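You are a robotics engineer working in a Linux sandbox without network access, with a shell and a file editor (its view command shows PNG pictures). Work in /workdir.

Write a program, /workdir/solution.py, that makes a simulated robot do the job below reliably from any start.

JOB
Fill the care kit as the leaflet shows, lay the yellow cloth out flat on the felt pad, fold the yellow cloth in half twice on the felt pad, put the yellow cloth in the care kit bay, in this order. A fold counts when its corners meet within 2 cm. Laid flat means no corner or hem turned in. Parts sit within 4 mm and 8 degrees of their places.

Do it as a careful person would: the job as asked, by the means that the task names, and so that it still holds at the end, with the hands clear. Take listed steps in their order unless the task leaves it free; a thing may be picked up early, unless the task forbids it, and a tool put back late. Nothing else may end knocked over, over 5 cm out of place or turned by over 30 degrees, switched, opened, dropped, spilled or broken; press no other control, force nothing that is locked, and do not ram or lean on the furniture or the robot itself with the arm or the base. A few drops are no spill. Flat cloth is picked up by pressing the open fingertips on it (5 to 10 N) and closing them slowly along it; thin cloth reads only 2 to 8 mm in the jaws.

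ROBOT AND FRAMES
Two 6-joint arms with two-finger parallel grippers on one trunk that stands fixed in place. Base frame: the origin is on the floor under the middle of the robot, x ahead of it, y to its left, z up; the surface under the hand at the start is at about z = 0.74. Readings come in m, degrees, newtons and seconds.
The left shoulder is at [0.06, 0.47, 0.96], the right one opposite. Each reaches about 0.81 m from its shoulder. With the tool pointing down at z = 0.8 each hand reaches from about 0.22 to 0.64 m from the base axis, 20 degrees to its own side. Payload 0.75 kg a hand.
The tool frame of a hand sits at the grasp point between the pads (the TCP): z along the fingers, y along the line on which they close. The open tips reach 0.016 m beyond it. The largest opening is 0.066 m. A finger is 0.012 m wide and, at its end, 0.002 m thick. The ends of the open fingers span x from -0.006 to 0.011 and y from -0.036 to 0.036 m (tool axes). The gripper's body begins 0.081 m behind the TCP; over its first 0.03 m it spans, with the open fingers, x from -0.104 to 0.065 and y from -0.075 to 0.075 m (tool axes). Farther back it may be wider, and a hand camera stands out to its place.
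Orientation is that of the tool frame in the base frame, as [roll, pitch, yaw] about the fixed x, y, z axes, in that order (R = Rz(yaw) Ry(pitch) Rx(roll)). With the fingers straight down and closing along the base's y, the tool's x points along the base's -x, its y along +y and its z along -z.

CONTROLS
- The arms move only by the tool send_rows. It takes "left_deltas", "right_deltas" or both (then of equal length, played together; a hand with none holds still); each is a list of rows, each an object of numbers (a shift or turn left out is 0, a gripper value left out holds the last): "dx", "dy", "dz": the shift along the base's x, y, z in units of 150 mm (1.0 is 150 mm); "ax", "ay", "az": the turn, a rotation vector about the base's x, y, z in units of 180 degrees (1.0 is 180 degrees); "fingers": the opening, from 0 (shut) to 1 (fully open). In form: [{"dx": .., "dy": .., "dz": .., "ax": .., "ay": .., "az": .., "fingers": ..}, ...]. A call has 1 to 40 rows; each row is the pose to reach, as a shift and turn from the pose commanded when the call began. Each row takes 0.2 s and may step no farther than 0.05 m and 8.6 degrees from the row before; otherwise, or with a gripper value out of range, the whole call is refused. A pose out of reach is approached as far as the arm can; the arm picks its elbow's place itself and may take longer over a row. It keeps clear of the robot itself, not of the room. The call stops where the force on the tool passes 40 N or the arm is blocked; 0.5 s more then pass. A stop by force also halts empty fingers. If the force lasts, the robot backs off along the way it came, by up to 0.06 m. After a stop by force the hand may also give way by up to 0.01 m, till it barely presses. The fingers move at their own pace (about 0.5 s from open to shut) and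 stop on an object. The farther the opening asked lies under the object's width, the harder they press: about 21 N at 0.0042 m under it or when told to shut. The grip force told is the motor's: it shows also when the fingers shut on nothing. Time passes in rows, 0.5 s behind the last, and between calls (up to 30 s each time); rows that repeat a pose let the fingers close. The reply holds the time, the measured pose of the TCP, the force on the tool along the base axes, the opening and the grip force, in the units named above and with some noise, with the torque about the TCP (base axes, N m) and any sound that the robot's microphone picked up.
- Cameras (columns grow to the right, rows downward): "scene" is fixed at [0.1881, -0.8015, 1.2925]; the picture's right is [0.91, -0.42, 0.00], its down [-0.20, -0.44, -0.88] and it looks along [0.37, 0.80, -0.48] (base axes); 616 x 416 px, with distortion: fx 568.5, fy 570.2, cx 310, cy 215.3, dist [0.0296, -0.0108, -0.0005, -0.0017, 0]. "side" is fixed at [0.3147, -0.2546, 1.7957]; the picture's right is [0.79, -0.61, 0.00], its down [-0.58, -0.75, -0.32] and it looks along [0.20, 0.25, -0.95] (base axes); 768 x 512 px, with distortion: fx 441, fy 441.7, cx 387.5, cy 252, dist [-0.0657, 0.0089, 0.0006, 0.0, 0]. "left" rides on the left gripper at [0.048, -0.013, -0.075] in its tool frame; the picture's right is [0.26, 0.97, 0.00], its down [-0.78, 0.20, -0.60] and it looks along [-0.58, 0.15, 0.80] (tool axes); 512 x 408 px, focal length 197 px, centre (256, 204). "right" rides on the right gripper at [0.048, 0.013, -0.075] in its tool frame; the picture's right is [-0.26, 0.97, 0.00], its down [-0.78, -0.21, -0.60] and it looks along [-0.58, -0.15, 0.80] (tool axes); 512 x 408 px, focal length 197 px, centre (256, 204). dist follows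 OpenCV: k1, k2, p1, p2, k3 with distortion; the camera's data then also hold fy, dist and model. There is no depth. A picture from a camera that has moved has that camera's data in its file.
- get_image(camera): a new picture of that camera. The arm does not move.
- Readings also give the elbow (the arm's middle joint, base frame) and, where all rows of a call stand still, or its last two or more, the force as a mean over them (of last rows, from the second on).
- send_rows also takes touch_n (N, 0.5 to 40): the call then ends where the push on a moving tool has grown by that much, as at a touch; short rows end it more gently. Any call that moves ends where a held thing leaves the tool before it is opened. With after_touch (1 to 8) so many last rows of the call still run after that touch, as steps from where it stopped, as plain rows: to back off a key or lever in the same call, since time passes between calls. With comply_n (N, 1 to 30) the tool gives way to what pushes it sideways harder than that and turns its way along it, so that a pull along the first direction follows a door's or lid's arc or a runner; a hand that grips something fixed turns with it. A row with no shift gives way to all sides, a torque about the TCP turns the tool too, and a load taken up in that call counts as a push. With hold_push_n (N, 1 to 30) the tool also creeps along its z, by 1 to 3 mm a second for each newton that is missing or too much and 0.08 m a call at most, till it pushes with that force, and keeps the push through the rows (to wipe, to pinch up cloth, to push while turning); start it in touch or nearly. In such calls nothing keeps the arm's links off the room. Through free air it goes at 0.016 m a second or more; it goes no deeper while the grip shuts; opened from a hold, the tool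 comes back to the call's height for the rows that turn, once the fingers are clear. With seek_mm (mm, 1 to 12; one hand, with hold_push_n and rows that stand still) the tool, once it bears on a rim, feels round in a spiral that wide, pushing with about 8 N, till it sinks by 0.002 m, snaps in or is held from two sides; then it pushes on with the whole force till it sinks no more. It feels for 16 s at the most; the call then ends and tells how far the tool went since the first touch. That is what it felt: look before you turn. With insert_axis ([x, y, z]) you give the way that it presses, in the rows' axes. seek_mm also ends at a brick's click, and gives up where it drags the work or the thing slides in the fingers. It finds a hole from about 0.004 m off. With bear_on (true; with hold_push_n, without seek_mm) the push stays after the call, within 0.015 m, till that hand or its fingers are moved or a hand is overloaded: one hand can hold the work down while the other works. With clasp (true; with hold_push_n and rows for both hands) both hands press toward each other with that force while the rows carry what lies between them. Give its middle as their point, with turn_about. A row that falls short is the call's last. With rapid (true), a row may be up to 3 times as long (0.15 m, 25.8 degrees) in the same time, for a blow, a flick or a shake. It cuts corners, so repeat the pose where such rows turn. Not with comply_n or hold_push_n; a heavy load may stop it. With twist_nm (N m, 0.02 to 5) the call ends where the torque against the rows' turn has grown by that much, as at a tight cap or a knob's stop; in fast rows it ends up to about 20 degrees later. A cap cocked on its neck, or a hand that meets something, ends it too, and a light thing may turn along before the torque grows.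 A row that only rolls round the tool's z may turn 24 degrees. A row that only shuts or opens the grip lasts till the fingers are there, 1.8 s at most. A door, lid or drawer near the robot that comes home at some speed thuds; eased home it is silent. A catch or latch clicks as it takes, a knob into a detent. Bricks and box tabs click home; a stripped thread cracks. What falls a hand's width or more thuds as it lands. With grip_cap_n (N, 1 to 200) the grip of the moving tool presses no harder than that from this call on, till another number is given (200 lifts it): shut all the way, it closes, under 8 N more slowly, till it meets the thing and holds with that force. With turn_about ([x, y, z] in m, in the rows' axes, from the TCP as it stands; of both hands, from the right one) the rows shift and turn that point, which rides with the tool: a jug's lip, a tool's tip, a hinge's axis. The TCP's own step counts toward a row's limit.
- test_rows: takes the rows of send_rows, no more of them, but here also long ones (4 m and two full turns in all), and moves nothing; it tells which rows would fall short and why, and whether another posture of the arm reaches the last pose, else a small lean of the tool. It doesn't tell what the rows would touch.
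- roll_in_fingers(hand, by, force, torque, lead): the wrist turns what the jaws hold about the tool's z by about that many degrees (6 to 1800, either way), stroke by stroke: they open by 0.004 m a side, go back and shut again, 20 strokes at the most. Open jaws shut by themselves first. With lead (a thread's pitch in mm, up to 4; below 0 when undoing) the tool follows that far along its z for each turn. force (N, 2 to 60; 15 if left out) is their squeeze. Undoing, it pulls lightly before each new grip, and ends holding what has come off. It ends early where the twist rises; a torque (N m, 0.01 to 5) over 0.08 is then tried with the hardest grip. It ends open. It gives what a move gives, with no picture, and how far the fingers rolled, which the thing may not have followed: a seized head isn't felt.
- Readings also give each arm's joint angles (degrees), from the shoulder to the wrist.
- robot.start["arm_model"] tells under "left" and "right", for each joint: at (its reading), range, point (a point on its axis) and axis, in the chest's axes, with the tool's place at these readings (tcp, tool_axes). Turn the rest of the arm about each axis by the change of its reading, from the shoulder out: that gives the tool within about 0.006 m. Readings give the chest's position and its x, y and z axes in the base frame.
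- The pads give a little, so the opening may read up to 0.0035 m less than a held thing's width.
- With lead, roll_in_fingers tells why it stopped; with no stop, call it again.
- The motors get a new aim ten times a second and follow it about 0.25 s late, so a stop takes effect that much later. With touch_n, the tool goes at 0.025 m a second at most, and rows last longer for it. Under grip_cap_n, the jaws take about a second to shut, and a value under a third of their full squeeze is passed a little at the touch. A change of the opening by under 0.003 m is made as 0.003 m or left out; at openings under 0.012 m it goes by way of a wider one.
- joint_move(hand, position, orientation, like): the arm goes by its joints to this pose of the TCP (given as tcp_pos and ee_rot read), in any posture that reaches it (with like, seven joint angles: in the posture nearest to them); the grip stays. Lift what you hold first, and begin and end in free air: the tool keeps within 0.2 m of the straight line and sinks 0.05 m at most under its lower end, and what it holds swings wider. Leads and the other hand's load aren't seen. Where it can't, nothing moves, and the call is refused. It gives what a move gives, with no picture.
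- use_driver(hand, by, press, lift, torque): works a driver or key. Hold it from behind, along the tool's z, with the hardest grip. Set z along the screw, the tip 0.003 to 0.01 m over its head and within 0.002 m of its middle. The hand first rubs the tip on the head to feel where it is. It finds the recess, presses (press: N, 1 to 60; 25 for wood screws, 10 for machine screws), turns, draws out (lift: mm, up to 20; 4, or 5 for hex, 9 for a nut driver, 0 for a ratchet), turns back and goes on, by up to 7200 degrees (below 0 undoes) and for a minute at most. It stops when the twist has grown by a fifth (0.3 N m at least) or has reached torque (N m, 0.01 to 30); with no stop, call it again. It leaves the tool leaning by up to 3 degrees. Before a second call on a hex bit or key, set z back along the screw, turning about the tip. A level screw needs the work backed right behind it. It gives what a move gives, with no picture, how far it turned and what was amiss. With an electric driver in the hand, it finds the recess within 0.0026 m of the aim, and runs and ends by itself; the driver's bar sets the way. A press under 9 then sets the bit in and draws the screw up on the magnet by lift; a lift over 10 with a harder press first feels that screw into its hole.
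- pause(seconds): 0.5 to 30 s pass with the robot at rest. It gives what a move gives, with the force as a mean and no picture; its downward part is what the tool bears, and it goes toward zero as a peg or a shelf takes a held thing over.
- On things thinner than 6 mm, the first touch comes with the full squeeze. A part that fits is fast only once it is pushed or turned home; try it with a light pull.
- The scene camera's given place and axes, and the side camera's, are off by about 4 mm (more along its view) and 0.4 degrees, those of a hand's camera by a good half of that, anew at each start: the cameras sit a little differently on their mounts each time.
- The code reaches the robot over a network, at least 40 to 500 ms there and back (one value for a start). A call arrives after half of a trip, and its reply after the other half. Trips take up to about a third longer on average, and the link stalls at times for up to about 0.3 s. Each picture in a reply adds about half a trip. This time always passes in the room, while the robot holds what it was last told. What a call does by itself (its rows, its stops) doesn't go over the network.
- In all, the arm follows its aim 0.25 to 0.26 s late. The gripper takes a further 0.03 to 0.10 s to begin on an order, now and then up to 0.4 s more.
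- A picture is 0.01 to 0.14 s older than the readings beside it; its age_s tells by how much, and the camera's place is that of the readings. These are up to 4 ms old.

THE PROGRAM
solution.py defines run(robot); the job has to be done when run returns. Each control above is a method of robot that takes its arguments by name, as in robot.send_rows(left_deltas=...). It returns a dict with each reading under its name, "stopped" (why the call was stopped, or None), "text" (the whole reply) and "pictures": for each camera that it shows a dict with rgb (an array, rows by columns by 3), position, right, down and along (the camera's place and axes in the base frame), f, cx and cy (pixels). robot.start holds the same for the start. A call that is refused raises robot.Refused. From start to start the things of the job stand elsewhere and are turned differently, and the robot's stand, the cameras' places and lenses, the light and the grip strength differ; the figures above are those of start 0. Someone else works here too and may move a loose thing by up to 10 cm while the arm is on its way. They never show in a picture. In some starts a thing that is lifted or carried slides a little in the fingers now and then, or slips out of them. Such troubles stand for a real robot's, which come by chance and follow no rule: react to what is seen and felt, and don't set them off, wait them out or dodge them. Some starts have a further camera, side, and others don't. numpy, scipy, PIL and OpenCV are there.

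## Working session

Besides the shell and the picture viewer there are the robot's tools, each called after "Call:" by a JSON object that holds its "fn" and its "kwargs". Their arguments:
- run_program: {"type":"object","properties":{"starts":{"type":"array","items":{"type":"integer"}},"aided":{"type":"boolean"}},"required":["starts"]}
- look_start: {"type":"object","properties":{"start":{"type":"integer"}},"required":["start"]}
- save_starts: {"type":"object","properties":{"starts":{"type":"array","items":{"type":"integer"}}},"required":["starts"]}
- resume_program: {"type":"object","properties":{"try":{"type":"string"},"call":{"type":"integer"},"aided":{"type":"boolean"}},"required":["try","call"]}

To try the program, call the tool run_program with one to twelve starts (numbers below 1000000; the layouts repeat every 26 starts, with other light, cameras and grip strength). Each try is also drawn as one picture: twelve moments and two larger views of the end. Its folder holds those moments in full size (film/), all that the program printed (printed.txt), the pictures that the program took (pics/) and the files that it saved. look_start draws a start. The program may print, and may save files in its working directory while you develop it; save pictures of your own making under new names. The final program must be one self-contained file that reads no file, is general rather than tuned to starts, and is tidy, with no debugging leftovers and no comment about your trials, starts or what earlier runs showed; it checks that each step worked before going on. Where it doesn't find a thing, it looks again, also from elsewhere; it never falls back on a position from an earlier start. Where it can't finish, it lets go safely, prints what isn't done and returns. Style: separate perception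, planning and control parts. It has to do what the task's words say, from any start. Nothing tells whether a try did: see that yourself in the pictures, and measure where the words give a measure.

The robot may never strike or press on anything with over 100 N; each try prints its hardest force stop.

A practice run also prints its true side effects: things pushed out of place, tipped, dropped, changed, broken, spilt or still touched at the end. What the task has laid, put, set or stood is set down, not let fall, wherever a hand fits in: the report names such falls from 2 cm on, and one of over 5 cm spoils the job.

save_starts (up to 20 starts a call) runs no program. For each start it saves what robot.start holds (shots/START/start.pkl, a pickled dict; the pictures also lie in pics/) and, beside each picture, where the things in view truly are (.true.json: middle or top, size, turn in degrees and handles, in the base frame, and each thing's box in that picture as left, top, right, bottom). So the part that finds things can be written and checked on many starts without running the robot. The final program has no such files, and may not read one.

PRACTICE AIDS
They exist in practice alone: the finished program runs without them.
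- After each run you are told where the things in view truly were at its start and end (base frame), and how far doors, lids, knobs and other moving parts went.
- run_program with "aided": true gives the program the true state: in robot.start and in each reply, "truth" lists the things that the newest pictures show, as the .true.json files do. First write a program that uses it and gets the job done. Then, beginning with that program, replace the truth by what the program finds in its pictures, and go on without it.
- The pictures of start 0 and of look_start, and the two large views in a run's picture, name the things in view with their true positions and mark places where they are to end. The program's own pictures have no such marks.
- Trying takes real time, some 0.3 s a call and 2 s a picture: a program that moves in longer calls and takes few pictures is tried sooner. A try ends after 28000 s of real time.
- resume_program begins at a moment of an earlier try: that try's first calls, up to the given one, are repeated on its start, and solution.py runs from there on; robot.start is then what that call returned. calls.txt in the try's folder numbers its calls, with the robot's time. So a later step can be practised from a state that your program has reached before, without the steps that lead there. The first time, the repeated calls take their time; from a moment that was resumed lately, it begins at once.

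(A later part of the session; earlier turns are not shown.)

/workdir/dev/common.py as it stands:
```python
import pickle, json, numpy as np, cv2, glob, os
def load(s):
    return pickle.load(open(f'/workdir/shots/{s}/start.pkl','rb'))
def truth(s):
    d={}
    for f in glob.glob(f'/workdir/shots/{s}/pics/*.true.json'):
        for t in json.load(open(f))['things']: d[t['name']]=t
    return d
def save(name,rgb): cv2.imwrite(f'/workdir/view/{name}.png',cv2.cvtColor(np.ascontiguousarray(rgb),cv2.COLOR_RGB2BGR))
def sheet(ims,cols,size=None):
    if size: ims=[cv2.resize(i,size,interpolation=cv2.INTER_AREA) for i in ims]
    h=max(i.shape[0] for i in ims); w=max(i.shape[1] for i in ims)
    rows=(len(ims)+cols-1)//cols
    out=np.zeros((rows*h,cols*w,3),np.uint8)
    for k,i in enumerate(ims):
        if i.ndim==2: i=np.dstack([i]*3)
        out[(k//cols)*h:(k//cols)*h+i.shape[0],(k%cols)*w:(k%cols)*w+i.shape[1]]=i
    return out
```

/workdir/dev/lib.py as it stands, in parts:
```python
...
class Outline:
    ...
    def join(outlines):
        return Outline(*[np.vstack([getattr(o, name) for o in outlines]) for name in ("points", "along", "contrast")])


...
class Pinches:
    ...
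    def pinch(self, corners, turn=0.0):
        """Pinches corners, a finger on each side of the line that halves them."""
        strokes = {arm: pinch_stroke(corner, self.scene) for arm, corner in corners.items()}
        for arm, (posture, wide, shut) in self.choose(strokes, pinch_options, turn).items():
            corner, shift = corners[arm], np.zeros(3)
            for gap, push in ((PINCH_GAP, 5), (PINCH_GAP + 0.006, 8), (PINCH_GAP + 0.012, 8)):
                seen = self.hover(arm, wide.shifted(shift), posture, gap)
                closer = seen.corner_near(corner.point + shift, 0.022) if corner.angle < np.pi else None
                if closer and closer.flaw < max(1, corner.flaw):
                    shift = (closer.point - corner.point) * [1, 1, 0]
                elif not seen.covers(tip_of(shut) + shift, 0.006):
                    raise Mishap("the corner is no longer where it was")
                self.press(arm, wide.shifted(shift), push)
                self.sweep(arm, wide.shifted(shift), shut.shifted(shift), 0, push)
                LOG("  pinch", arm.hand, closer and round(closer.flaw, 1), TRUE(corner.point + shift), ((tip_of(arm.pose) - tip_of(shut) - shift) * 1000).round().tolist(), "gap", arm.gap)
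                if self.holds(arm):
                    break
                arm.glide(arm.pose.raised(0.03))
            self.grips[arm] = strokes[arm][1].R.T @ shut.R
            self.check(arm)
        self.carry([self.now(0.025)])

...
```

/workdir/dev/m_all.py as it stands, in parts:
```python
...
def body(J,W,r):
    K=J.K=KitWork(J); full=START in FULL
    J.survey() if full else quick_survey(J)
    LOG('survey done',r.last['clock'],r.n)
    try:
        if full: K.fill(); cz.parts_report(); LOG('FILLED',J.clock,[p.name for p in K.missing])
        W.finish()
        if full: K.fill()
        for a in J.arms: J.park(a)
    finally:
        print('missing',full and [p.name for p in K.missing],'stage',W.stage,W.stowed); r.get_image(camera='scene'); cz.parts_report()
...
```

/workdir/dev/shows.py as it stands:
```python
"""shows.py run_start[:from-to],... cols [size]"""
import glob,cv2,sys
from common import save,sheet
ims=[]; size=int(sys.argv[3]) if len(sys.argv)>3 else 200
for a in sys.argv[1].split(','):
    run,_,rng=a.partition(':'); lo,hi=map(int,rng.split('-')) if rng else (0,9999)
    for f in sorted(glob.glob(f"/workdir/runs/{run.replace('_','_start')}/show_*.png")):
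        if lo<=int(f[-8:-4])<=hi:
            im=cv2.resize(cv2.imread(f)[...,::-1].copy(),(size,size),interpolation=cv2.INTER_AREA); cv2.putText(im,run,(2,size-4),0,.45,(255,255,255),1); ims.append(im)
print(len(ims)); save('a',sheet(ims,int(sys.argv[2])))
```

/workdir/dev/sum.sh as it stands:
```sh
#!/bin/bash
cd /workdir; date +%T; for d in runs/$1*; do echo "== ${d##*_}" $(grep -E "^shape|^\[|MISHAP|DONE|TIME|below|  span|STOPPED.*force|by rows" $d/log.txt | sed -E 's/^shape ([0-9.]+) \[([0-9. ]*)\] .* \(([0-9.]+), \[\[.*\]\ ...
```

```bash
cd /workdir/runs; cat ../dev/sum.sh; for s in 79 83 85 80; do echo "== $s"; grep -v "reg \|choose\|^lane\|  pinch\|  touch\|  floor\|  true\|gripped\|^pick\|span\|  tip" 136_start$s/log.txt | sed -E 's/\[\[0, 0, 0\].*\]\], /  /; s/\[\[-?[0-9]+, -?[0-9]+\], [^(]*\(/(/' | cut -c1-150 | awk '/FILLED/{f=1} f||!/t=/||1' | tail -n +3 | head -64; done
```

```text
#!/bin/bash
cd /workdir; date +%T; for d in runs/$1*; do echo "== ${d##*_}" $(grep -E "^shape|^\[|MISHAP|DONE|TIME|below|  span|STOPPED.*force|by rows" $d/log.txt | sed -E 's/^shape ([0-9.]+) \[([0-9. ]*)\] .* \(([0-9.]+), \[\[.*\]\], \[([0-9]+), ([0-9]+), ([0-9]+), ([0-9]+), ([0-9]+), ([0-9]+)\]\)/<\3 \4,\5,\9>/; s/^\[([0-9]+)\] t=[0-9]+ (catch|take_|lay_)?/\1:/; s/lowest/lo/; s/neighbour/nb/; s/  span 0//; s/\[\[0, 0, 0\].*\]\], //; s/STOPPED stopped in row [0-9]+ //; s/; the comman.*//; s/\.0([],])/\1/g; s/, /,/g' | cut -c1-${2:-110}); done
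== 79
ck 30
shape 0.206 [117. 192.] [83, 135, 109, 136] 0.72 [1.1, 2.6, 2.0, 2.5] (0.2,   [40, 89, 98, 149, 181, 181])
[42] t=79 take_lowest
[56] t=113 take_apex
[80] t=166 take_neighbour
  spread 0.73 True
[100] t=210 lay_flat
ck 111
shape 0.945 [284. 278.] [269, 243, 268, 273] 0.94 [0.5, 0.5, 2.2, 0.3] (0.95,   [236, 269, 273, 274, 354, 389])
[115] t=245 mend
  mend False [0.571 0.247 0.74 ] [0.003 0.031 0.   ] [-4, 5, -4]
  pic [546.0, 220.0, 745.0] [[304, 283, 744], [577, 247, 745], [577, 6, 744], [308, 10, 744]] 0.0617
ck 125
shape 0.939 [282. 275.] [273, 221, 284, 270] 0.95 [0.4, 0.6, 2.8, 0.2] (0.95,   [233, 270, 273, 273, 353, 387])
[128] t=266 mend
  mend True [0.583 0.262 0.74 ] [0.    0.048 0.   ] [11, -13, -4]
ck 136
shape 0.791 [281. 269.] [265, 183, 260, 271] 0.82 [0.5, 1.1, 0.6, 0.2] (0.79,   [180, 258, 266, 270, 341, 343])
[139] t=286 mend
  mend False [0.621 0.204 0.74 ] [0.013 0.06  0.   ] [3, 1, -5]
  pic [595.0, 178.0, 746.0] [[374, 287, 746], [620, 200, 745], [593, 25, 744], [327, 21, 744]] 0.0625
ck 149
shape 0.973 [279. 279.] [272, 277, 276, 272] 0.98 [0.5, 0.7, 0.6, 0.4] (0.99,   [270, 273, 273, 275, 385, 387])
[154] t=313 slide
  slide [0.615 0.186 0.745] [ 0.036 -0.     0.   ] 2
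ck 163
shape 0.984 [283. 278.] [276, 278, 275, 270] 0.98 [0.5, 0.6, 0.4, 0.4] (1.0,   [267, 274, 275, 275, 383, 388])
[166] t=332 fold_once
  scoop right [1.5 1.5] [-2.9  4.1  3.9] gap 0.0067
  lifted 0.0025
  scoop left [1.5 1.5] [4.3 3.1 2.1] gap 0.0016
  lifted 0.0016
[183] t=370 lower_hem
  below ([4.0, 112.0, -3.0], 0.6, [3, 0, -4], [1, 5, -4])
  below ([23.0, -162.0, -3.0], 0.4, [0, 0, -4], [-4, 3, -4])
  leave [[1.0, -0.0, 2.0], [1.0, -0.0, 1.0]]
  snap [[422.0, 264.0, 752.0], [433.0, 51.0, 751.0]] [[427, 286, 759], [406, 290, 744], [426, 16, 744], [428, 30, 754]] 0.0016 0.0023
  pic [431.0, 275.0, 746.0] [[406, 284, 754], [406, 290, 744], [425, 15, 744], [428, 27, 752]] 0.0626
  by rows refused: it found no way there; nothing moved [ 26.  28. 100.   4.  55.  71.] [42. 53. 50.  8. 75. -1.]
  pic [480.0, 77.0, 747.0] [[406, 283, 754], [406, 290, 744], [428, 19, 744], [438, 56, 751]] 0.0524
ck 215
shape 0.497 [142. 285.] [136, 283, 137, 274] 0.96 [0.3, 0.3, 0.8, 0.4] (0.5,   [12, 41, 228, 235, 266, 273])
[222] t=438 fold_again
  felt 1.4 2.0
  scoop left [0.4 6.2] [0.5 4.3 1.4] gap 0.0025
  lifted 0.0025 [0, 0, 0, 0, 0, 0, 0, 0, 0, 0, 0, 0]
  snap [[446.0, 98.0, 784.0], [379.0, -471.0, 983.0]] [[406, 283, 754], [406, 290, 744], [423, 91, 785], [427, 107, 769]] 0.0025 0.0164
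  pic [429.0, 329.0, 805.0] [[406, 282, 754], [406, 291, 744], [411, 262, 768], [435, 182, 747]] 0.0403
  pic [421.0, 264.0, 747.0] [[404, 283, 752], [406, 291, 744], [410, 266, 762], [436, 182, 747]] 0.0625
ck 251
shape 0.265 [155. 147.] [155, 149, 139, 139] 0.91 [0.5, 0.7, 0.8, 0.6] (0.26,   [11, 18, 29, 91, 106, 113])
[254] t=492 stow
  stow left [[0.036, 0.336, 0.027], [0.0, 0.189, 0.018], [0.0, 0.189, 0.006]]
  felt 2.8 3.9
  scoop left [ 0.8 12.4] [ -5.4 -10.9   2.1] gap 0.0067
  lifted 0.0061 [0, 0, 0, 0, 0, 0, 0, 0, 0, 0, 1, 1]
  snap [[486.0, 238.0, 784.0], [379.0, -471.0, 983.0]] [[405, 286, 754], [406, 292, 744], [404, 274, 759], [448, 230, 779]] 0.0061 0.0164
ck 271
shape 0.272 [146. 154.] [142, 151, 137, 144] 0.95 [0.4, 1.1, 0.4, 0.4] (0.27,   [13, 35, 45, 87, 114, 120])
[274] t=528 stow
  stow right [[0.001, 0.195, 0.027], [0.0, 0.14, 0.035], [0.0, 0.1, 0.045], [-0.0, 0.02, 0.04], [-0.0, -0.028, 0.025], [-0.0, -0.028, 0.013]]
  felt 2.5 3.9
  scoop right [ 0.5 12.1] [ 4.3 -2.3  4.3] gap 0.0043
MISHAP a pose is out of reach
== 83
ck 30
shape 0.206 [117. 192.] [82, 138, 108, 135] 0.72 [1.2, 2.5, 2.4, 2.6] (0.2,   [40, 89, 98, 149, 181, 181])
  STOPPED stopped in row 7 (left hand): the held thing left the tool; the comman
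[43] t=69 take_lowest
[58] t=109 take_apex
[79] t=155 take_neighbour
  spread 0.58 True
[97] t=194 lay_flat
ck 108
shape 0.964 [281. 280.] [262, 277, 276, 277] 0.96 [0.7, 0.5, 0.5, 0.3] (0.96,   [254, 270, 272, 275, 375, 383])
[112] t=227 slide
  slide [0.547 0.18  0.744] [0.088 0.014 0.   ] -2
ck 120
shape 0.975 [282. 279.] [273, 280, 269, 277] 0.97 [0.7, 0.5, 0.5, 0.4] (0.97,   [264, 265, 271, 275, 378, 381])
[126] t=250 slide
  slide [0.605 0.252 0.745] [0.012 0.015 0.   ] -5
ck 133
shape 0.986 [280. 282.] [272, 280, 275, 279] 0.98 [0.8, 0.7, 0.5, 0.2] (0.98,   [262, 271, 273, 274, 381, 383])
[139] t=267 fold_once
  scoop right [1.5 1.5] [-5.5  4.3  3.3] gap 0.0023
  lifted 0.0023
  scoop left [1.5 1.5] [ 0.1 -2.2  1.6] gap 0.0
  lifted 0.0
  scoop left [1.4 1.4] [ 2.  -1.8  1.7] gap 0.0023
  lifted 0.0018
[166] t=321 lower_hem
  below ([-0.0, 124.0, -3.0], 0.4, [3, -3, -4], [5, 0, -4])
  below ([31.0, -155.0, -3.0], 1.1, [8, -11, -4], [-5, -4, -4])
  leave [[-1.0, 0.0, 1.0], [0.0, 1.0, 0.0]]
  snap [[421.0, 295.0, 751.0], [432.0, 76.0, 750.0]] [[425, 50, 744], [404, 323, 744], [416, 309, 755], [433, 61, 746]] 0.0018 0.0021
  pic [433.0, 301.0, 746.0] [[424, 49, 744], [404, 323, 744], [405, 319, 751], [429, 58, 746]] 0.0621
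  by rows refused: it found no way there; nothing moved [ 23.  27. 103.   2.  53.  69.] [40. 50. 56.  8. 75. -4.]
  pic [475.0, 96.0, 754.0] [[424, 49, 744], [404, 323, 744], [404, 320, 751], [429, 58, 746]] 0.0522
ck 198
shape 0.503 [142. 287.] [137, 289, 141, 277] 0.97 [0.4, 0.6, 0.6, 0.4] (0.51,   [8, 10, 263, 266, 272, 275])
[205] t=384 fold_again
  felt 1.9 2.0
  scoop left [0.9 6.7] [0.6 3.6 1.1] gap 0.0083
  lifted 0.0083 [0, 0, 0, 0, 0, 0, 0, 0, 0, 0, 0, 0]
  snap [[442.0, 123.0, 784.0], [380.0, -470.0, 982.0]] [[425, 119, 798], [404, 323, 744], [404, 320, 751], [420, 117, 802]] 0.0083 0.0161
  pic [429.0, 358.0, 805.0] [[415, 303, 761], [404, 323, 744], [406, 321, 752], [408, 318, 763]] 0.0405
  pic [421.0, 292.0, 748.0] [[417, 307, 758], [404, 323, 744], [407, 323, 751], [407, 320, 761]] 0.0628
ck 235
shape 0.256 [144. 143.] [140, 142, 138, 142] 0.97 [0.5, 0.6, 0.7, 0.4] (0.26,   [8, 10, 14, 16, 16, 20])
[238] t=438 stow
  stow left [[-0.0, 0.321, 0.027], [0.0, 0.189, 0.018], [0.0, 0.189, 0.006]]
  felt 2.6 3.9
  scoop left [ 0.6 12.2] [ 0.1 -6.6  2.5] gap 0.0085
  lifted 0.0078 [0, 0, 0, 0, 0, 0, 0, 1, 1, 1, 1, 1]
  snap [[477.0, 263.0, 783.0], [379.0, -471.0, 983.0]] [[404, 312, 762], [402, 319, 744], [404, 321, 751], [403, 319, 759]] 0.0078 0.0161
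ck 256
shape 0.254 [147. 146.] [131, 138, 140, 147] 0.93 [0.6, 0.7, 0.4, 0.4] (0.26,   [9, 12, 13, 20, 21, 32])
[259] t=472 stow
  stow right [[0.005, 0.205, 0.027], [0.0, 0.14, 0.035], [0.0, 0.1, 0.045], [0.0, 0.02, 0.04], [-0.0, -0.028, 0.025], [-0.0, -0.028, 0.013]]
  felt 1.9 3.9
  scoop right [-0.1 11.5] [ 9.1 -4.1  6.1] gap 0.0076
MISHAP a pose is out of reach
[269] t=490 put_down
ck 270
shape 0.203 [126. 170.] [88, 134, 124, 139] 0.74 [2.4, inf, 0.9, 0.6] (0.24,   [14, 49, 56, 79, 114, 125])
MISHAP the cloth is out of reach
[282] t=507 put_down
ck 283
shape 0.232 [142. 171.] [119, 177, 127, 98] 0.75 [1.0, 1.1, 0.8, 1.1] (0.24,   [14, 49, 56, 79, 114, 125])
== 85
[32] t=39 small oil bottle
   find stick block [6.3] [ 0.461 -0.336  0.749] 3.6 9041
   stick cream filler stick [ 0.7  6.   0.4 -0.9]
   stick orange filler stick [ 0.5 -0.7  4.5 -2.5]
   stick red filler stick [ 3.7 -0.7 -0.2 -2.5]
   stick black filler stick [ 0.1  0.5 -0.3  1.3]
   find small oil bottle [9.6] [ 0.747 -0.341  0.783] 2.9 4554
   find beeswax tin [14.] [ 0.638 -0.432  0.752] 4.1 6339
   find round wax dauber [14.] [ 0.612 -0.355  0.776] 4.2 4655
   find cork rubbing block [5.2] [ 0.556 -0.438  0.756] 2.9 2740
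   find round wax dauber [14.] [ 0.612 -0.355  0.776] 4.2 4655
   find beeswax tin [14.2] [ 0.638 -0.432  0.752] 4.1 6177
   find cork rubbing block [5.2] [ 0.556 -0.438  0.756] 2.9 2746
   find small oil bottle [9.6] [ 0.748 -0.341  0.783] 2.9 4549
[48] t=58 small oil bottle
   refine [(0.71, [-2.0, 0.2, -0.1]), (0.77, [-1.9, 0.2, -0.1])] n 95 col 3.4 6607
   held [(0.84, [-0.1, -0.4, 0.0, -2.5, -0.2, -0.0]), (0.83, [-0.1, -0.3, 0.0, -2.5, -0.2, -0.0])] stay 0.35 n 49
[60] t=91 small oil bottle
   held [(0.74, [0.0, -1.4, -0.0, 1.0, 0.1, 2.6]), (0.82, [0.0, -1.6, -0.0, 0.9, 0.1, 2.8])] stay 0.33 n 42
   held [(0.71, [-0.0, -0.7, 0.0, 1.3, 0.1, 2.1]), (0.83, [-0.1, -0.1, 0.1, 1.4, 0.0, 3.2])] stay 0.34 n 48
[75] t=110 beeswax tin
   refine [(0.76, [0.6, 1.9, 0.1]), (0.8, [0.6, 2.0, 0.1])] n 94 col 3.9 5153
   held [(0.86, [0.0, -2.0, -0.0, 0.0, -0.1, 1.8]), (0.86, [0.0, -2.6, -0.0, -0.3, -0.1, 2.3])] stay 0.25 n 31
[87] t=129 beeswax tin
   held [(0.78, [-0.1, -0.3, 0.1, -0.1, -0.0, 0.2]), (0.78, [-0.1, -0.4, 0.1, -0.2, -0.1, 0.3])] stay 0.77 n 98
   held [(0.77, [-0.0, -0.3, 0.0, -0.0, -0.0, 0.1]), (0.74, [-0.0, -0.4, 0.0, -0.1, -0.0, 0.2])] stay 0.72 n 92
   stands beeswax tin 0.37 86
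   stands beeswax tin 0.27 52
[112] t=159 round wax dauber
   refine [(0.72, [0.2, 2.3, -0.1]), (0.7, [0.3, 2.3, -0.1])] n 59 col 4.2 3186
   held [(0.85, [0.1, 0.2, -0.0, -0.1, -0.2, 0.2]), (0.85, [0.1, 0.2, -0.0, -0.1, -0.2, 0.3])] stay 0.82 n 73
[124] t=177 round wax dauber
   held [(0.72, [0.1, 0.0, -0.0, -0.1, -0.0, 0.1]), (0.72, [0.1, 0.4, -0.0, 0.0, -0.0, 0.1])] stay 0.73 n 66
   held [(0.73, [0.1, 0.3, -0.0, 0.1, 0.1, -0.0]), (0.72, [0.1, 0.7, -0.0, 0.2, 0.0, 0.1])] stay 0.72 n 64
[140] t=198 cork rubbing block
   weak red filler stick -1.1 480
   refine [(0.75, [-6.8, -1.2, -0.1]), (0.84, [-6.8, -1.2, -0.1])] n 73 col 4.6 3832
   held [(0.82, [0.1, -2.3, -0.2, -1.8, -0.2, 0.9]), (0.91, [0.1, -2.7, -0.2, -2.1, -0.2, 1.1])] stay 0.49 n 56
[150] t=212 cork rubbing block
   held [(0.81, [0.0, 0.1, -0.0, 0.1, -0.1, -0.1]), (0.79, [0.0, 0.1, -0.0, 0.1, -0.1, -0.1])] stay 0.81 n 86
   held [(0.85, [0.0, 0.1, -0.1, 0.2, 0.0, -0.2]), (0.83, [0.0, 0.1, -0.0, 0.2, 0.0, -0.4])] stay 0.83 n 88
[163] t=229 cream filler stick
   refine [(0.86, [-0.6, 1.5, 0.0]), (0.79, [-0.6, 2.0, -0.0])] n 36 col 3.9 1343
   held [(0.79, [-0.1, -0.3, 0.1, -0.9, 0.2, -0.1]), (0.72, [-0.1, -0.2, 0.1, -0.9, 0.1, -0.1])] stay 0.51 n 29
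[175] t=247 cream filler stick
   held [(0.71, [-0.2, 0.4, 0.1, 0.7, 0.3, -0.1]), (0.71, [-0.2, 4.5, 0.2, 4.6, 0.6, -2.4])] stay 0.46 n 26
   held [(0.81, [0.1, 0.9, -0.1, 1.0, -0.1, -0.8]), (0.87, [0.1, 1.5, -0.1, 1.3, -0.1, -1.1])] stay 0.63 n 34
[189] t=265 orange filler stick
   weak black filler stick 1.0 1945
   refine [(0.72, [-1.0, 0.6, 0.0]), (0.79, [-1.0, 0.7, -0.0])] n 33 col 2.9 1506
   held [(0.79, [0.1, -0.4, 0.1, -0.9, -0.1, 0.3]), (0.79, [0.1, -0.3, 0.1, -1.0, -0.2, 0.5])] stay 0.85 n 52
[200] t=282 orange filler stick
   held [(0.83, [0.1, 0.1, 0.1, -0.0, 0.0, 0.1]), (0.83, [0.1, 0.7, 0.1, -0.0, -0.1, 0.6])] stay 0.78 n 47
   held [(0.83, [0.1, 0.6, 0.1, 0.7, 0.1, -0.4]), (0.85, [0.0, 1.1, 0.1, 0.9, 0.1, -0.4])] stay 0.75 n 45
[216] t=303 red filler stick
   weak black filler stick 0.9 917
   refine [(0.76, [-3.2, 1.6, 0.0]), (0.85, [-3.1, 1.8, -0.0])] n 33 col 3.3 1306
   held [(0.76, [0.1, -0.1, 0.1, -0.5, -0.0, 0.0]), (0.91, [0.1, -0.1, 0.1, -1.0, -0.1, 0.6])] stay 0.65 n 36
[228] t=320 red filler stick
   held [(0.89, [0.2, -0.1, 0.1, -0.3, -0.2, 0.2]), (0.89, [0.2, 0.0, 0.1, -0.3, -0.2, 0.4])] stay 0.77 n 43
   held [(0.84, [0.0, -0.1, 0.1, -0.1, -0.0, 0.2]), (0.89, [0.1, 0.3, 0.1, -0.2, -0.1, 0.7])] stay 0.82 n 46
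[244] t=341 black filler stick
   weak black filler stick 0.3 1174
   refine [(0.69, [-2.3, 2.5, -0.0]), (0.57, [-1.2, 7.5, -0.0])] n 25 col 1.4 1159
== 80
[32] t=53 small oil bottle
   find stick block [6.3] [ 0.433 -0.252  0.749] 3.6 9684
   stick cream filler stick [-0.2  5.5  0.  -0.9]
   stick orange filler stick [ 0.1 -1.   3.9 -2.4]
   stick red filler stick [ 3.3 -1.  -0.5 -2.4]
   stick black filler stick [-0.5  0.1 -0.6  1.2]
   find small oil bottle [10.] [ 0.767 -0.199  0.783] 3.1 2748
   find beeswax tin [12.4] [ 0.69  -0.237  0.752] 3.8 4737
   find round wax dauber [14.4] [ 0.617 -0.232  0.776] 4.3 5018
   find cork rubbing block [9.7] [ 0.584 -0.318  0.756] 4.1 4388
   find round wax dauber [14.4] [ 0.617 -0.232  0.776] 4.3 5016
   find cork rubbing block [9.7] [ 0.584 -0.318  0.756] 4.0 4379
   find beeswax tin [12.9] [ 0.69  -0.237  0.752] 3.9 4568
   find small oil bottle [10.] [ 0.767 -0.199  0.783] 3.1 2748
[48] t=78 small oil bottle
   refine [(0.62, [-0.0, -0.9, 0.1]), (0.65, [-0.1, -0.8, 0.1])] n 59 col 4.0 5979
   held [(0.63, [-0.1, 0.7, 0.2, -0.1, 0.4, -1.4]), (0.64, [-0.2, 0.9, 0.3, -0.0, 0.5, -1.4])] stay 0.28 n 34
[58] t=110 small oil bottle
   held [(0.74, [0.0, 0.2, -0.0, 0.2, -0.1, -0.2]), (0.78, [0.0, 0.3, -0.0, 0.2, -0.1, -0.1])] stay 0.72 n 91
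   held [(0.73, [0.0, 0.1, -0.1, 0.1, -0.3, -0.1]), (0.7, [0.0, 0.2, -0.1, 0.2, -0.3, -0.2])] stay 0.73 n 93
[73] t=134 beeswax tin
   refine [(0.66, [0.8, 0.5, 0.1]), (0.55, [1.0, 0.8, -0.0])] n 81 col 3.6 5828
   held [(0.8, [0.1, -0.1, -0.1, -1.1, -0.1, -0.5]), (0.79, [0.1, -0.2, -0.1, -1.2, -0.1, -0.4])] stay 0.23 n 28
[85] t=158 beeswax tin
   held [(0.68, [0.1, 0.1, -0.1, 0.1, -0.0, 0.0]), (0.72, [0.1, 0.1, -0.1, 0.1, 0.0, -0.0])] stay 0.67 n 80
   held [(0.82, [-0.1, 0.1, 0.1, 0.4, 0.2, -0.3]), (0.76, [-0.1, 0.2, 0.1, 0.5, 0.2, -0.4])] stay 0.73 n 87
   stands beeswax tin 0.57 51
[101] t=184 round wax dauber
   refine [(0.72, [0.4, 1.1, -0.0]), (0.72, [0.4, 1.1, -0.0])] n 62 col 4.3 3275
   held [(0.63, [0.2, -0.2, -0.1, -0.3, -0.2, 0.3]), (0.63, [0.2, 0.2, -0.1, -0.3, -0.2, 0.5])] stay 0.67 n 62
[113] t=206 round wax dauber
   held [(0.73, [-0.0, 0.3, 0.0, 0.2, -0.0, 0.2]), (0.79, [-0.0, 0.7, -0.0, 0.3, -0.0, 0.3])] stay 0.73 n 67
   held [(0.59, [0.1, 0.5, -0.1, 0.7, -0.0, -0.0]), (0.66, [0.2, 1.0, -0.1, 0.7, -0.2, 0.8])] stay 0.51 n 47
[129] t=234 cork rubbing block
   refine [(0.61, [-1.9, -2.1, -0.1]), (0.68, [-2.1, -2.2, 0.0])] n 61 col 4.7 3966
   held [(0.55, [-0.1, 0.8, 0.1, -0.5, 0.3, -0.5]), (0.6, [-0.0, 3.1, 0.0, -0.9, -0.0, 2.6])] stay 0.15 n 15
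[140] t=253 cork rubbing block
   held [(0.55, [-0.0, -0.4, 0.0, 0.2, 0.0, 1.8]), (0.77, [0.0, -3.8, -0.0, -0.8, 0.1, 2.5])] stay 0.44 n 41
   held [(0.73, [-0.0, 0.1, -0.1, 0.0, -0.1, -0.1]), (0.7, [-0.0, 0.2, -0.0, 0.1, -0.1, -0.1])] stay 0.73 n 72
[156] t=280 cream filler stick
   refine [(0.58, [2.3, 1.1, 0.1]), (0.55, [5.4, 2.1, -0.1])] n 37 col 3.3 2205
   held [(0.67, [-0.1, 0.1, -0.0, -0.3, 0.2, -0.1]), (0.78, [-0.0, -1.0, -0.1, -1.6, 0.0, 1.4])] stay 0.63 n 46
[167] t=300 cream filler stick
  by rows refused: it found no way there; nothing moved [ 26.  -1. 139.  -4.  -8.   3.] [ 54.  58.  38. -44.  56.  66.]
   held [(0.61, [-0.1, 0.2, 0.1, 0.2, 0.2, -0.4]), (0.64, [-0.1, -0.4, 0.1, 0.2, 0.3, -0.6])] stay 0.61 n 44
   held [(0.7, [0.0, 0.0, -0.0, 0.1, 0.0, -0.2]), (0.7, [-0.0, -1.3, 0.0, 0.0, 0.2, -0.7])] stay 0.67 n 49
[184] t=331 orange filler stick
   refine [(0.8, [3.0, 2.2, 0.0]), (0.67, [3.3, 1.8, -0.1])] n 40 col 3.1 1789
   held [(0.67, [0.2, -0.3, 0.0, -0.4, -0.1, 0.8]), (0.75, [0.3, -0.7, -0.0, -1.4, -0.4, 2.3])] stay 0.48 n 31
[195] t=349 orange filler stick
   held [(0.66, [-0.1, 0.0, 0.1, -0.2, 0.2, -0.1]), (0.63, [-0.2, -0.3, 0.1, -0.3, 0.3, -0.4])] stay 0.60 n 41
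   held [(0.71, [0.1, -0.1, 0.1, -0.5, -0.0, 0.1]), (0.63, [0.0, 0.3, 0.1, -0.5, -0.0, 0.4])] stay 0.72 n 49
   held [(0.66, [-0.0, -0.2, 0.1, -0.6, 0.2, 0.0]), (0.63, [-0.1, 3.3, 0.2, 2.0, 0.4, -1.5])] stay 0.51 n 35
   held [(0.66, [0.0, 0.1, 0.1, 0.0, 0.0, -0.1]), (0.62, [0.0, 0.3, 0.1, 0.1, 0.0, 0.1])] stay 0.66 n 42
[257] t=450 red filler stick
   refine [(0.72, [2.5, 1.2, -0.0]), (0.88, [2.5, 1.1, -0.1])] n 37 col 3.0 1567
   held [(0.83, [0.1, -0.7, 0.2, -0.9, 0.1, 1.1]), (0.87, [0.1, -0.4, 0.1, -1.1, -0.1, 2.0])] stay 0.54 n 34
[267] t=467 red filler stick
   held [(0.89, [0.1, 0.0, 0.1, 0.3, 0.0, 0.2]), (0.84, [0.0, 0.4, 0.2, 0.6, 0.1, 0.1])] stay 0.70 n 43
   held [(0.85, [0.0, -0.2, 0.0, -0.2, 0.0, 0.1]), (0.88, [0.0, -0.3, 0.1, -0.2, 0.0, 0.1])] stay 0.83 n 49
   held [(0.71, [0.0, -0.2, 0.1, -0.3, 0.1, 0.3]), (0.76, [0.0, -0.2, 0.1, -0.4, 0.0, 0.4])] stay 0.64 n 38
[304] t=527 black filler stick
   weak black filler stick 0.7 1231
   refine [(0.74, [1.5, 0.2, -0.0]), (0.77, [1.7, 0.3, -0.0])] n 27 col 1.5 1252
```

```bash
cd /workdir; cat > dev/cs.py <<'EOF'
"""cs.py RUN [starts]: one compact line a start, for the cloth"""
import sys,glob,re
for d in sorted(glob.glob(f'/workdir/runs/{int(sys.argv[1]):03d}_*')):
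    s=d.split('start')[1]
    if len(sys.argv)>2 and s not in sys.argv[2].split(','): continue
    L=open(d+'/log.txt').read().split('\n'); k=[i for i,l in enumerate(L) if l.startswith(('FILLED','survey done'))]; out=[]
    for l in L[k[-1] if k else 0:]:
        if m:=re.match(r'\[(\d+)\] t=(\d+) (\w+)',l):
            if m[3] not in('lower_hem','put_down'): out.append(m[1]+':'+m[3].replace('take_','').replace('neighbour','nb').replace('lowest','lo').replace('lay_',''))
        elif m:=re.match(r'shape ([\d.]+) \[(.*?)\]',l):
            sp=re.findall(r'\[([\d, ]+)\]\)$',l); sp=sp and list(map(int,sp[0].split(',')))
            out.append(f"<{float(m[1]):.2f}"+(f" {sp[0]},{sp[1]},{sp[5]}" if sp and float(m[1])<.55 and sp!=[40,89,98,149,181,181] else '')+'>')
        elif l.startswith('MISHAP'): out.append('!'+l[7:45])
        elif l.startswith('  mend True'): out.append('rub')
        elif l.startswith('  spread'): out.append(l.split()[-1][0])
        elif l.startswith(('DONE','TIME','FILLED')): out.append(l[:12])
        elif 'STOPPED' in l and 'force' in l: out.append('FORCE')
    print('==',s,' '.join(out))
EOF
python dev/cs.py 136 55,61,80,82,85,88,89,90
```

```text
== 55 <0.20> 41:lo 55:apex 78:nb T 97:flat <0.95> 116:mend 116:slide <0.96> 129:mend 129:slide <0.96> 142:slide <0.96> 156:slide <0.97> 168:mend <0.97> 184:mend rub <0.84> 199:mend !the cloth is out of reach <0.85> 202:mend rub <0.54 154,156,310> 221:lo 236:apex 258:nb T 277:flat <0.89> 292:mend 292:slide <0.93> 305:mend 305:slide <0.95> 318:mend <0.94> 334:mend <0.95> 350:mend <0.94> 363:mend <0.95> 377:mend <0.95> 390:mend TIME (0.96, 
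== 61 <0.20> 42:lo !the end of the cloth is out of reach <0.29 25,101,241> 78:lo 94:apex 118:nb F 138:apex 156:nb F 176:apex 195:nb F 216:apex 235:nb F !no two neighbouring corners are found <0.36 16,161,323> 275:lo TIME (0.3, [
== 80 FILLED 620.5 <0.20> 376:lo 390:apex 412:nb T 432:flat <0.95> 448:slide <0.96> 458:slide <0.95> 469:fold_once <0.50 19,25,283> 546:fold_again TIME (0.25, 
== 82 <0.20> 41:lo 54:apex 76:nb T 95:flat <0.78> 118:lo 132:apex 152:nb F 180:apex 201:nb T 221:flat <0.90> 237:mend <0.91> 254:mend rub <0.71> 266:mend 266:slide <0.82> 279:mend !the cloth is out of reach <0.82> 285:mend rub <0.66> 304:lo 318:apex 338:nb TIME (0.41, 
== 85 FILLED 380.6 <0.20> 290:lo FORCE 314:apex 337:nb T 356:flat <0.93> 372:mend <0.95> 385:slide <0.97> 395:slide <0.98> 406:slide <0.98> 417:slide <0.98> 427:slide <0.98> 437:fold_once <0.49 8,26,269> 490:fold_again <0.26 7,10,17> 522:stow <0.27 6,17,38> 542:stow !a pose is out of reach <0.29 18,29,51> !the cloth is out of reach TIME (0.18, 
== 88 <0.20> 41:lo 57:apex !the cloth is not in the fingers <0.52 123,125,318> 79:lo 94:apex 117:nb F 138:apex 159:nb F !the cloth is not in the fingers <0.51 74,161,371> 212:lo 226:apex 246:nb F 265:apex 294:nb !the cloth is not in the fingers TIME (0.34, 
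== 89 <0.20> 42:lo 57:apex 81:nb T 101:flat <0.90> 116:mend <0.90> 130:mend rub <0.78> 142:mend <0.89> 155:mend <0.81> 169:mend rub <0.68> 187:lo 202:apex 223:nb T 242:flat <0.90> 258:mend <0.87> 271:mend rub FORCE !stopped in row 7 (left hand): the forc <0.82> 282:mend <0.87> 299:mend <0.87> 313:mend rub <0.69> 333:lo 347:apex 368:nb TIME (0.39, 
== 90 <0.20> 50:lo 65:apex 88:nb T 109:flat <0.89> 124:mend <0.88> 137:mend rub <0.77> 149:mend <0.69> 180:lo 194:apex 215:nb F 234:apex 253:nb T 273:flat <0.92> 289:mend <0.93> 303:mend <0.93> 320:mend rub <0.74> 331:mend TIME (0.95, 
```

```bash
cd /workdir/runs; for s in 78 92 85; do echo "== $s"; grep "^\[\|MISHAP\|NOT SEAT\|lost at\|FILLED" 136_start$s/log.txt | sed -E 's/ filler stick//; s/ is no longer where it was/ MOVED/; s/MISHAP the/!/' | awk '/FILLED/{exit} {printf "%s; ",$0}' | sed 's/ t=/,/g; s/ rubbing block//g; s/small oil //g; s/round wax //g; s/beeswax //g' | cut -c1-1500; echo; done; grep -A12 "t=341 black" 136_start85/log.txt | cut -c1-150
```

```text
== 78
[32],40 bottle; [48],58 bottle; [60],91 bottle; [76],110 tin; [88],127 tin; [113],157 dauber; [124],173 dauber; [139],193 cork; ! cork is not in the fingers; [151],210 cork; [167],228 cork; [178],249 cork; [193],268 cream; [205],283 cream; [252],343 orange; [263],360 orange; [276],378 red; [288],394 red; [304],414 black; ! black MOVED; [309],419 black; [325],439 black; ! black MOVED; [330],444 black; [342],457 black; MISHAP no way is found to take the black to its pocket; [342],457 black; [354],482 black; MISHAP no way is found to take the black to its pocket; [354],482 black; [366],509 black; MISHAP no way is found to take the black to its pocket; [366],509 black; [378],537 black; MISHAP no way is found to take the black to its pocket; [378],537 black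; [390],564 black; MISHAP no way is found to take the black to its pocket; [390],564 black; [402],589 black; MISHAP no way is found to take the black to its pocket; [402],589 inspect; [407],605 black; [419],618 black; MISHAP no way is found to take the black to its pocket; [419],618 black; [431],643 black; MISHAP no way is found to take the black to its pocket; [431],643 black; [443],672 black; MISHAP no way is found to take the black to its pocket; [443],672 black; [465],721 black; MISHAP no way is found to take the black to its pocket; [465],721 black; [476],738 black; MISHAP no way is found to take the black to its pocket; [476],738 black; [488],767 black; MISHAP no way is found to take the black to its pocket; [488],767 blac

== 92
[32],38 bottle; [48],54 bottle; [58],91 bottle; [74],110 tin; [86],127 tin; [99],144 dauber; [110],159 dauber; [126],179 cork; ! cork is not found; [126],179 cork; [147],214 cork; ! cork MOVED; [154],234 cork; [171],252 cork; ! cork MOVED; [179],271 cork; [201],304 cork; ! cork MOVED; [209],322 cork; [231],356 cork; ! cork is not in the fingers; [242],381 cork; [259],400 cork; ! cork MOVED; [267],425 cork; [289],457 cork; ! cork MOVED; [297],476 cork; [319],508 cork; ! cork MOVED; [327],525 cream; [344],543 cream; [354],564 cream; [363],576 cream; [375],592 cream; [390],610 orange; [403],628 orange; [412],640 orange; [424],657 orange; [437],675 red; [449],691 red; [465],709 black; [475],723 black; [496],750 inspect; [501],754 cork; ! cork is not found; [501],754 cork; [518],777 cork; ! cork MOVED; [526],794 cork; [544],819 cork; ! cork MOVED; [551],834 cork; [564],847 cork; ! cork MOVED; [572],872 cork; [590],901 cork; ! cork MOVED; [598],919 cork; [616],944 cork; ! cork MOVED; [624],960 cork; [642],986 cork; ! cork MOVED; [650],1003 cork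; [668],1030 cork; ! cork MOVED; [675],1047 inspect; [681],1053 cork; [698],1080 cork; ! cork MOVED; [705],1098 cork; 

== 85
[32],39 bottle; [48],58 bottle; [60],91 bottle; [75],110 tin; [87],129 tin; [112],159 dauber; [124],177 dauber; [140],198 cork; [150],212 cork; [163],229 cream; [175],247 cream; [189],265 orange; [200],282 orange; [216],303 red; [228],320 red; [244],341 black; [255],356 black; [270],375 inspect; 

[244] t=341 black filler stick
pick black filler stick right 0 20.0 0.049 0.6 None
   weak black filler stick 0.3 1174
   refine [(0.69, [-2.3, 2.5, -0.0]), (0.57, [-1.2, 7.5, -0.0])] n 25 col 1.4 1159
  gripped 13.0 of 14.0
   held [(0.88, [-0.0, -0.6, 0.1, -0.6, 0.2, 0.7]), (0.88, [0.0, -0.4, 0.1, -0.9, 0.0, 1.4])] stay 0.82 n 41
[255] t=356 black filler stick
   held [(0.8, [0.2, -0.1, 0.0, -0.2, -0.2, 0.2]), (0.78, [0.2, 0.0, -0.0, -0.3, -0.2, 0.6])] stay 0.78 n 38
   held [(0.78, [0.0, -0.1, 0.0, -0.1, -0.1, 0.2]), (0.8, [0.0, -0.0, 0.0, -0.2, -0.1, 0.4])] stay 0.71 n 35
  true ([0, -1, 17], 1, -1)
  touch 0 [-0.5  0.2] [-0.3 -0. ] 5.6
  floor [0.9 0.4 3.8]
[270] t=375 inspect
```

```bash
cd /workdir/dev; PYTHONPATH=.:$PYTHONPATH python shows.py 136_55:110-202,136_55:285-402,136_82:112-118,136_82:230-290,136_89:110-170,136_89:250-315,136_90:118-175,136_90:283-343 8 200
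```

```text
39
```

View /workdir/view/a.png

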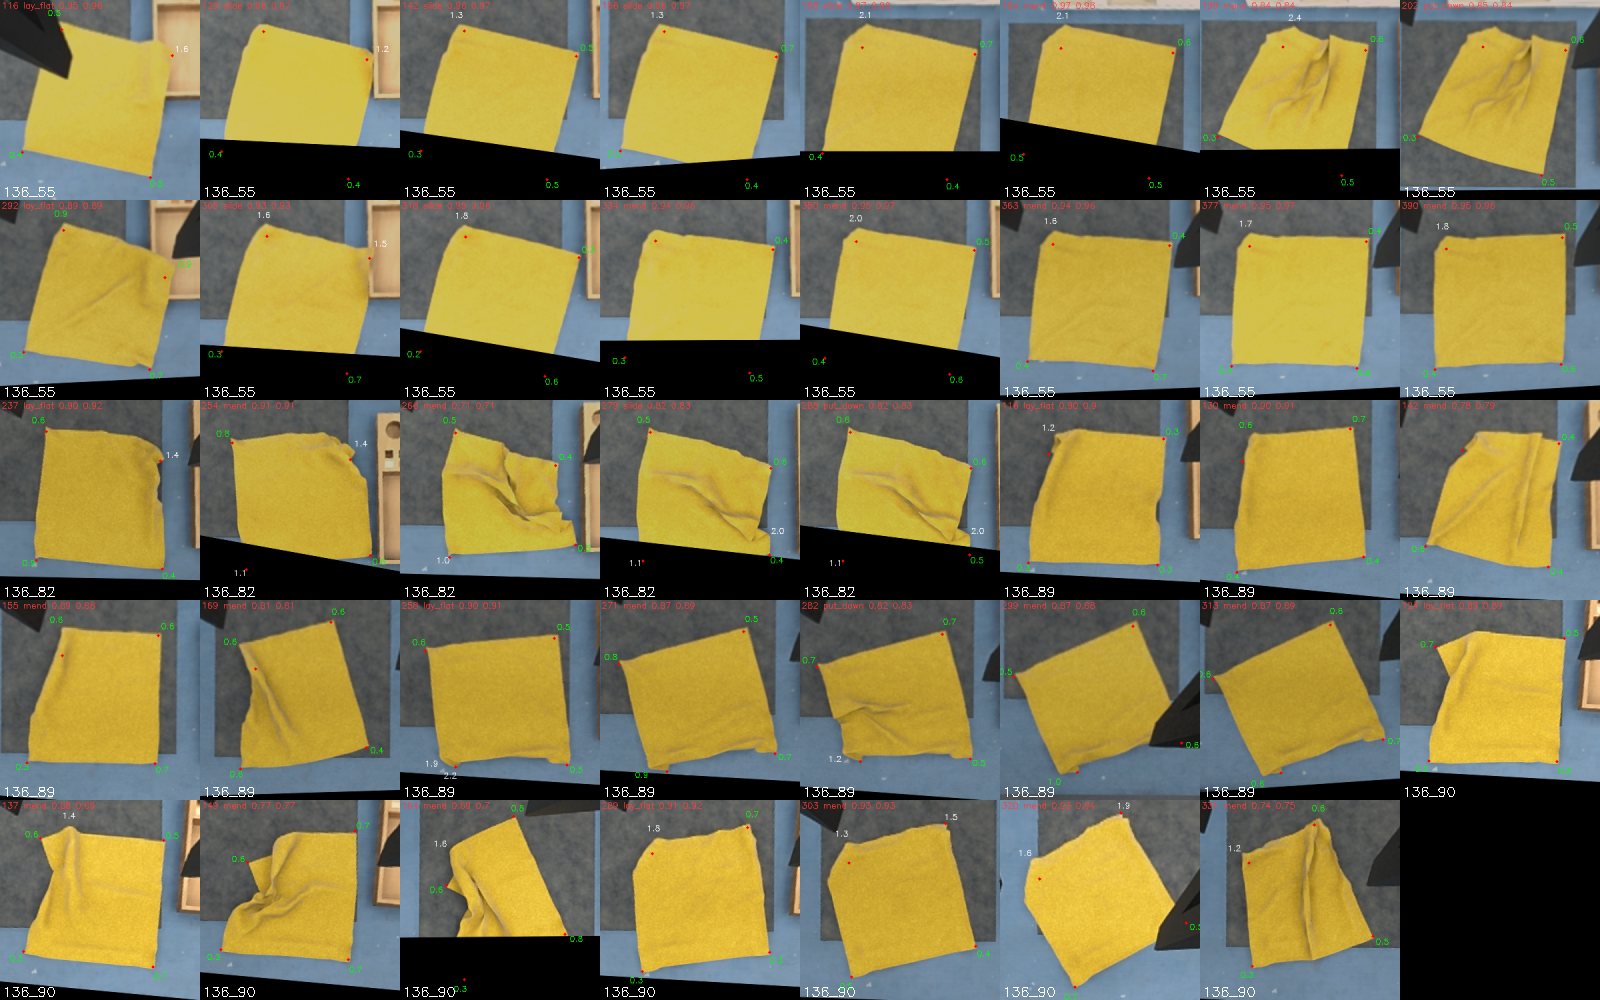

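```bash
cd /workdir/dev; PYTHONPATH=.:$PYTHONPATH python shows.py 136_61:40-275,136_88:50-308,136_82:130-220,136_90:190-265 8 200
```

```text
34
```

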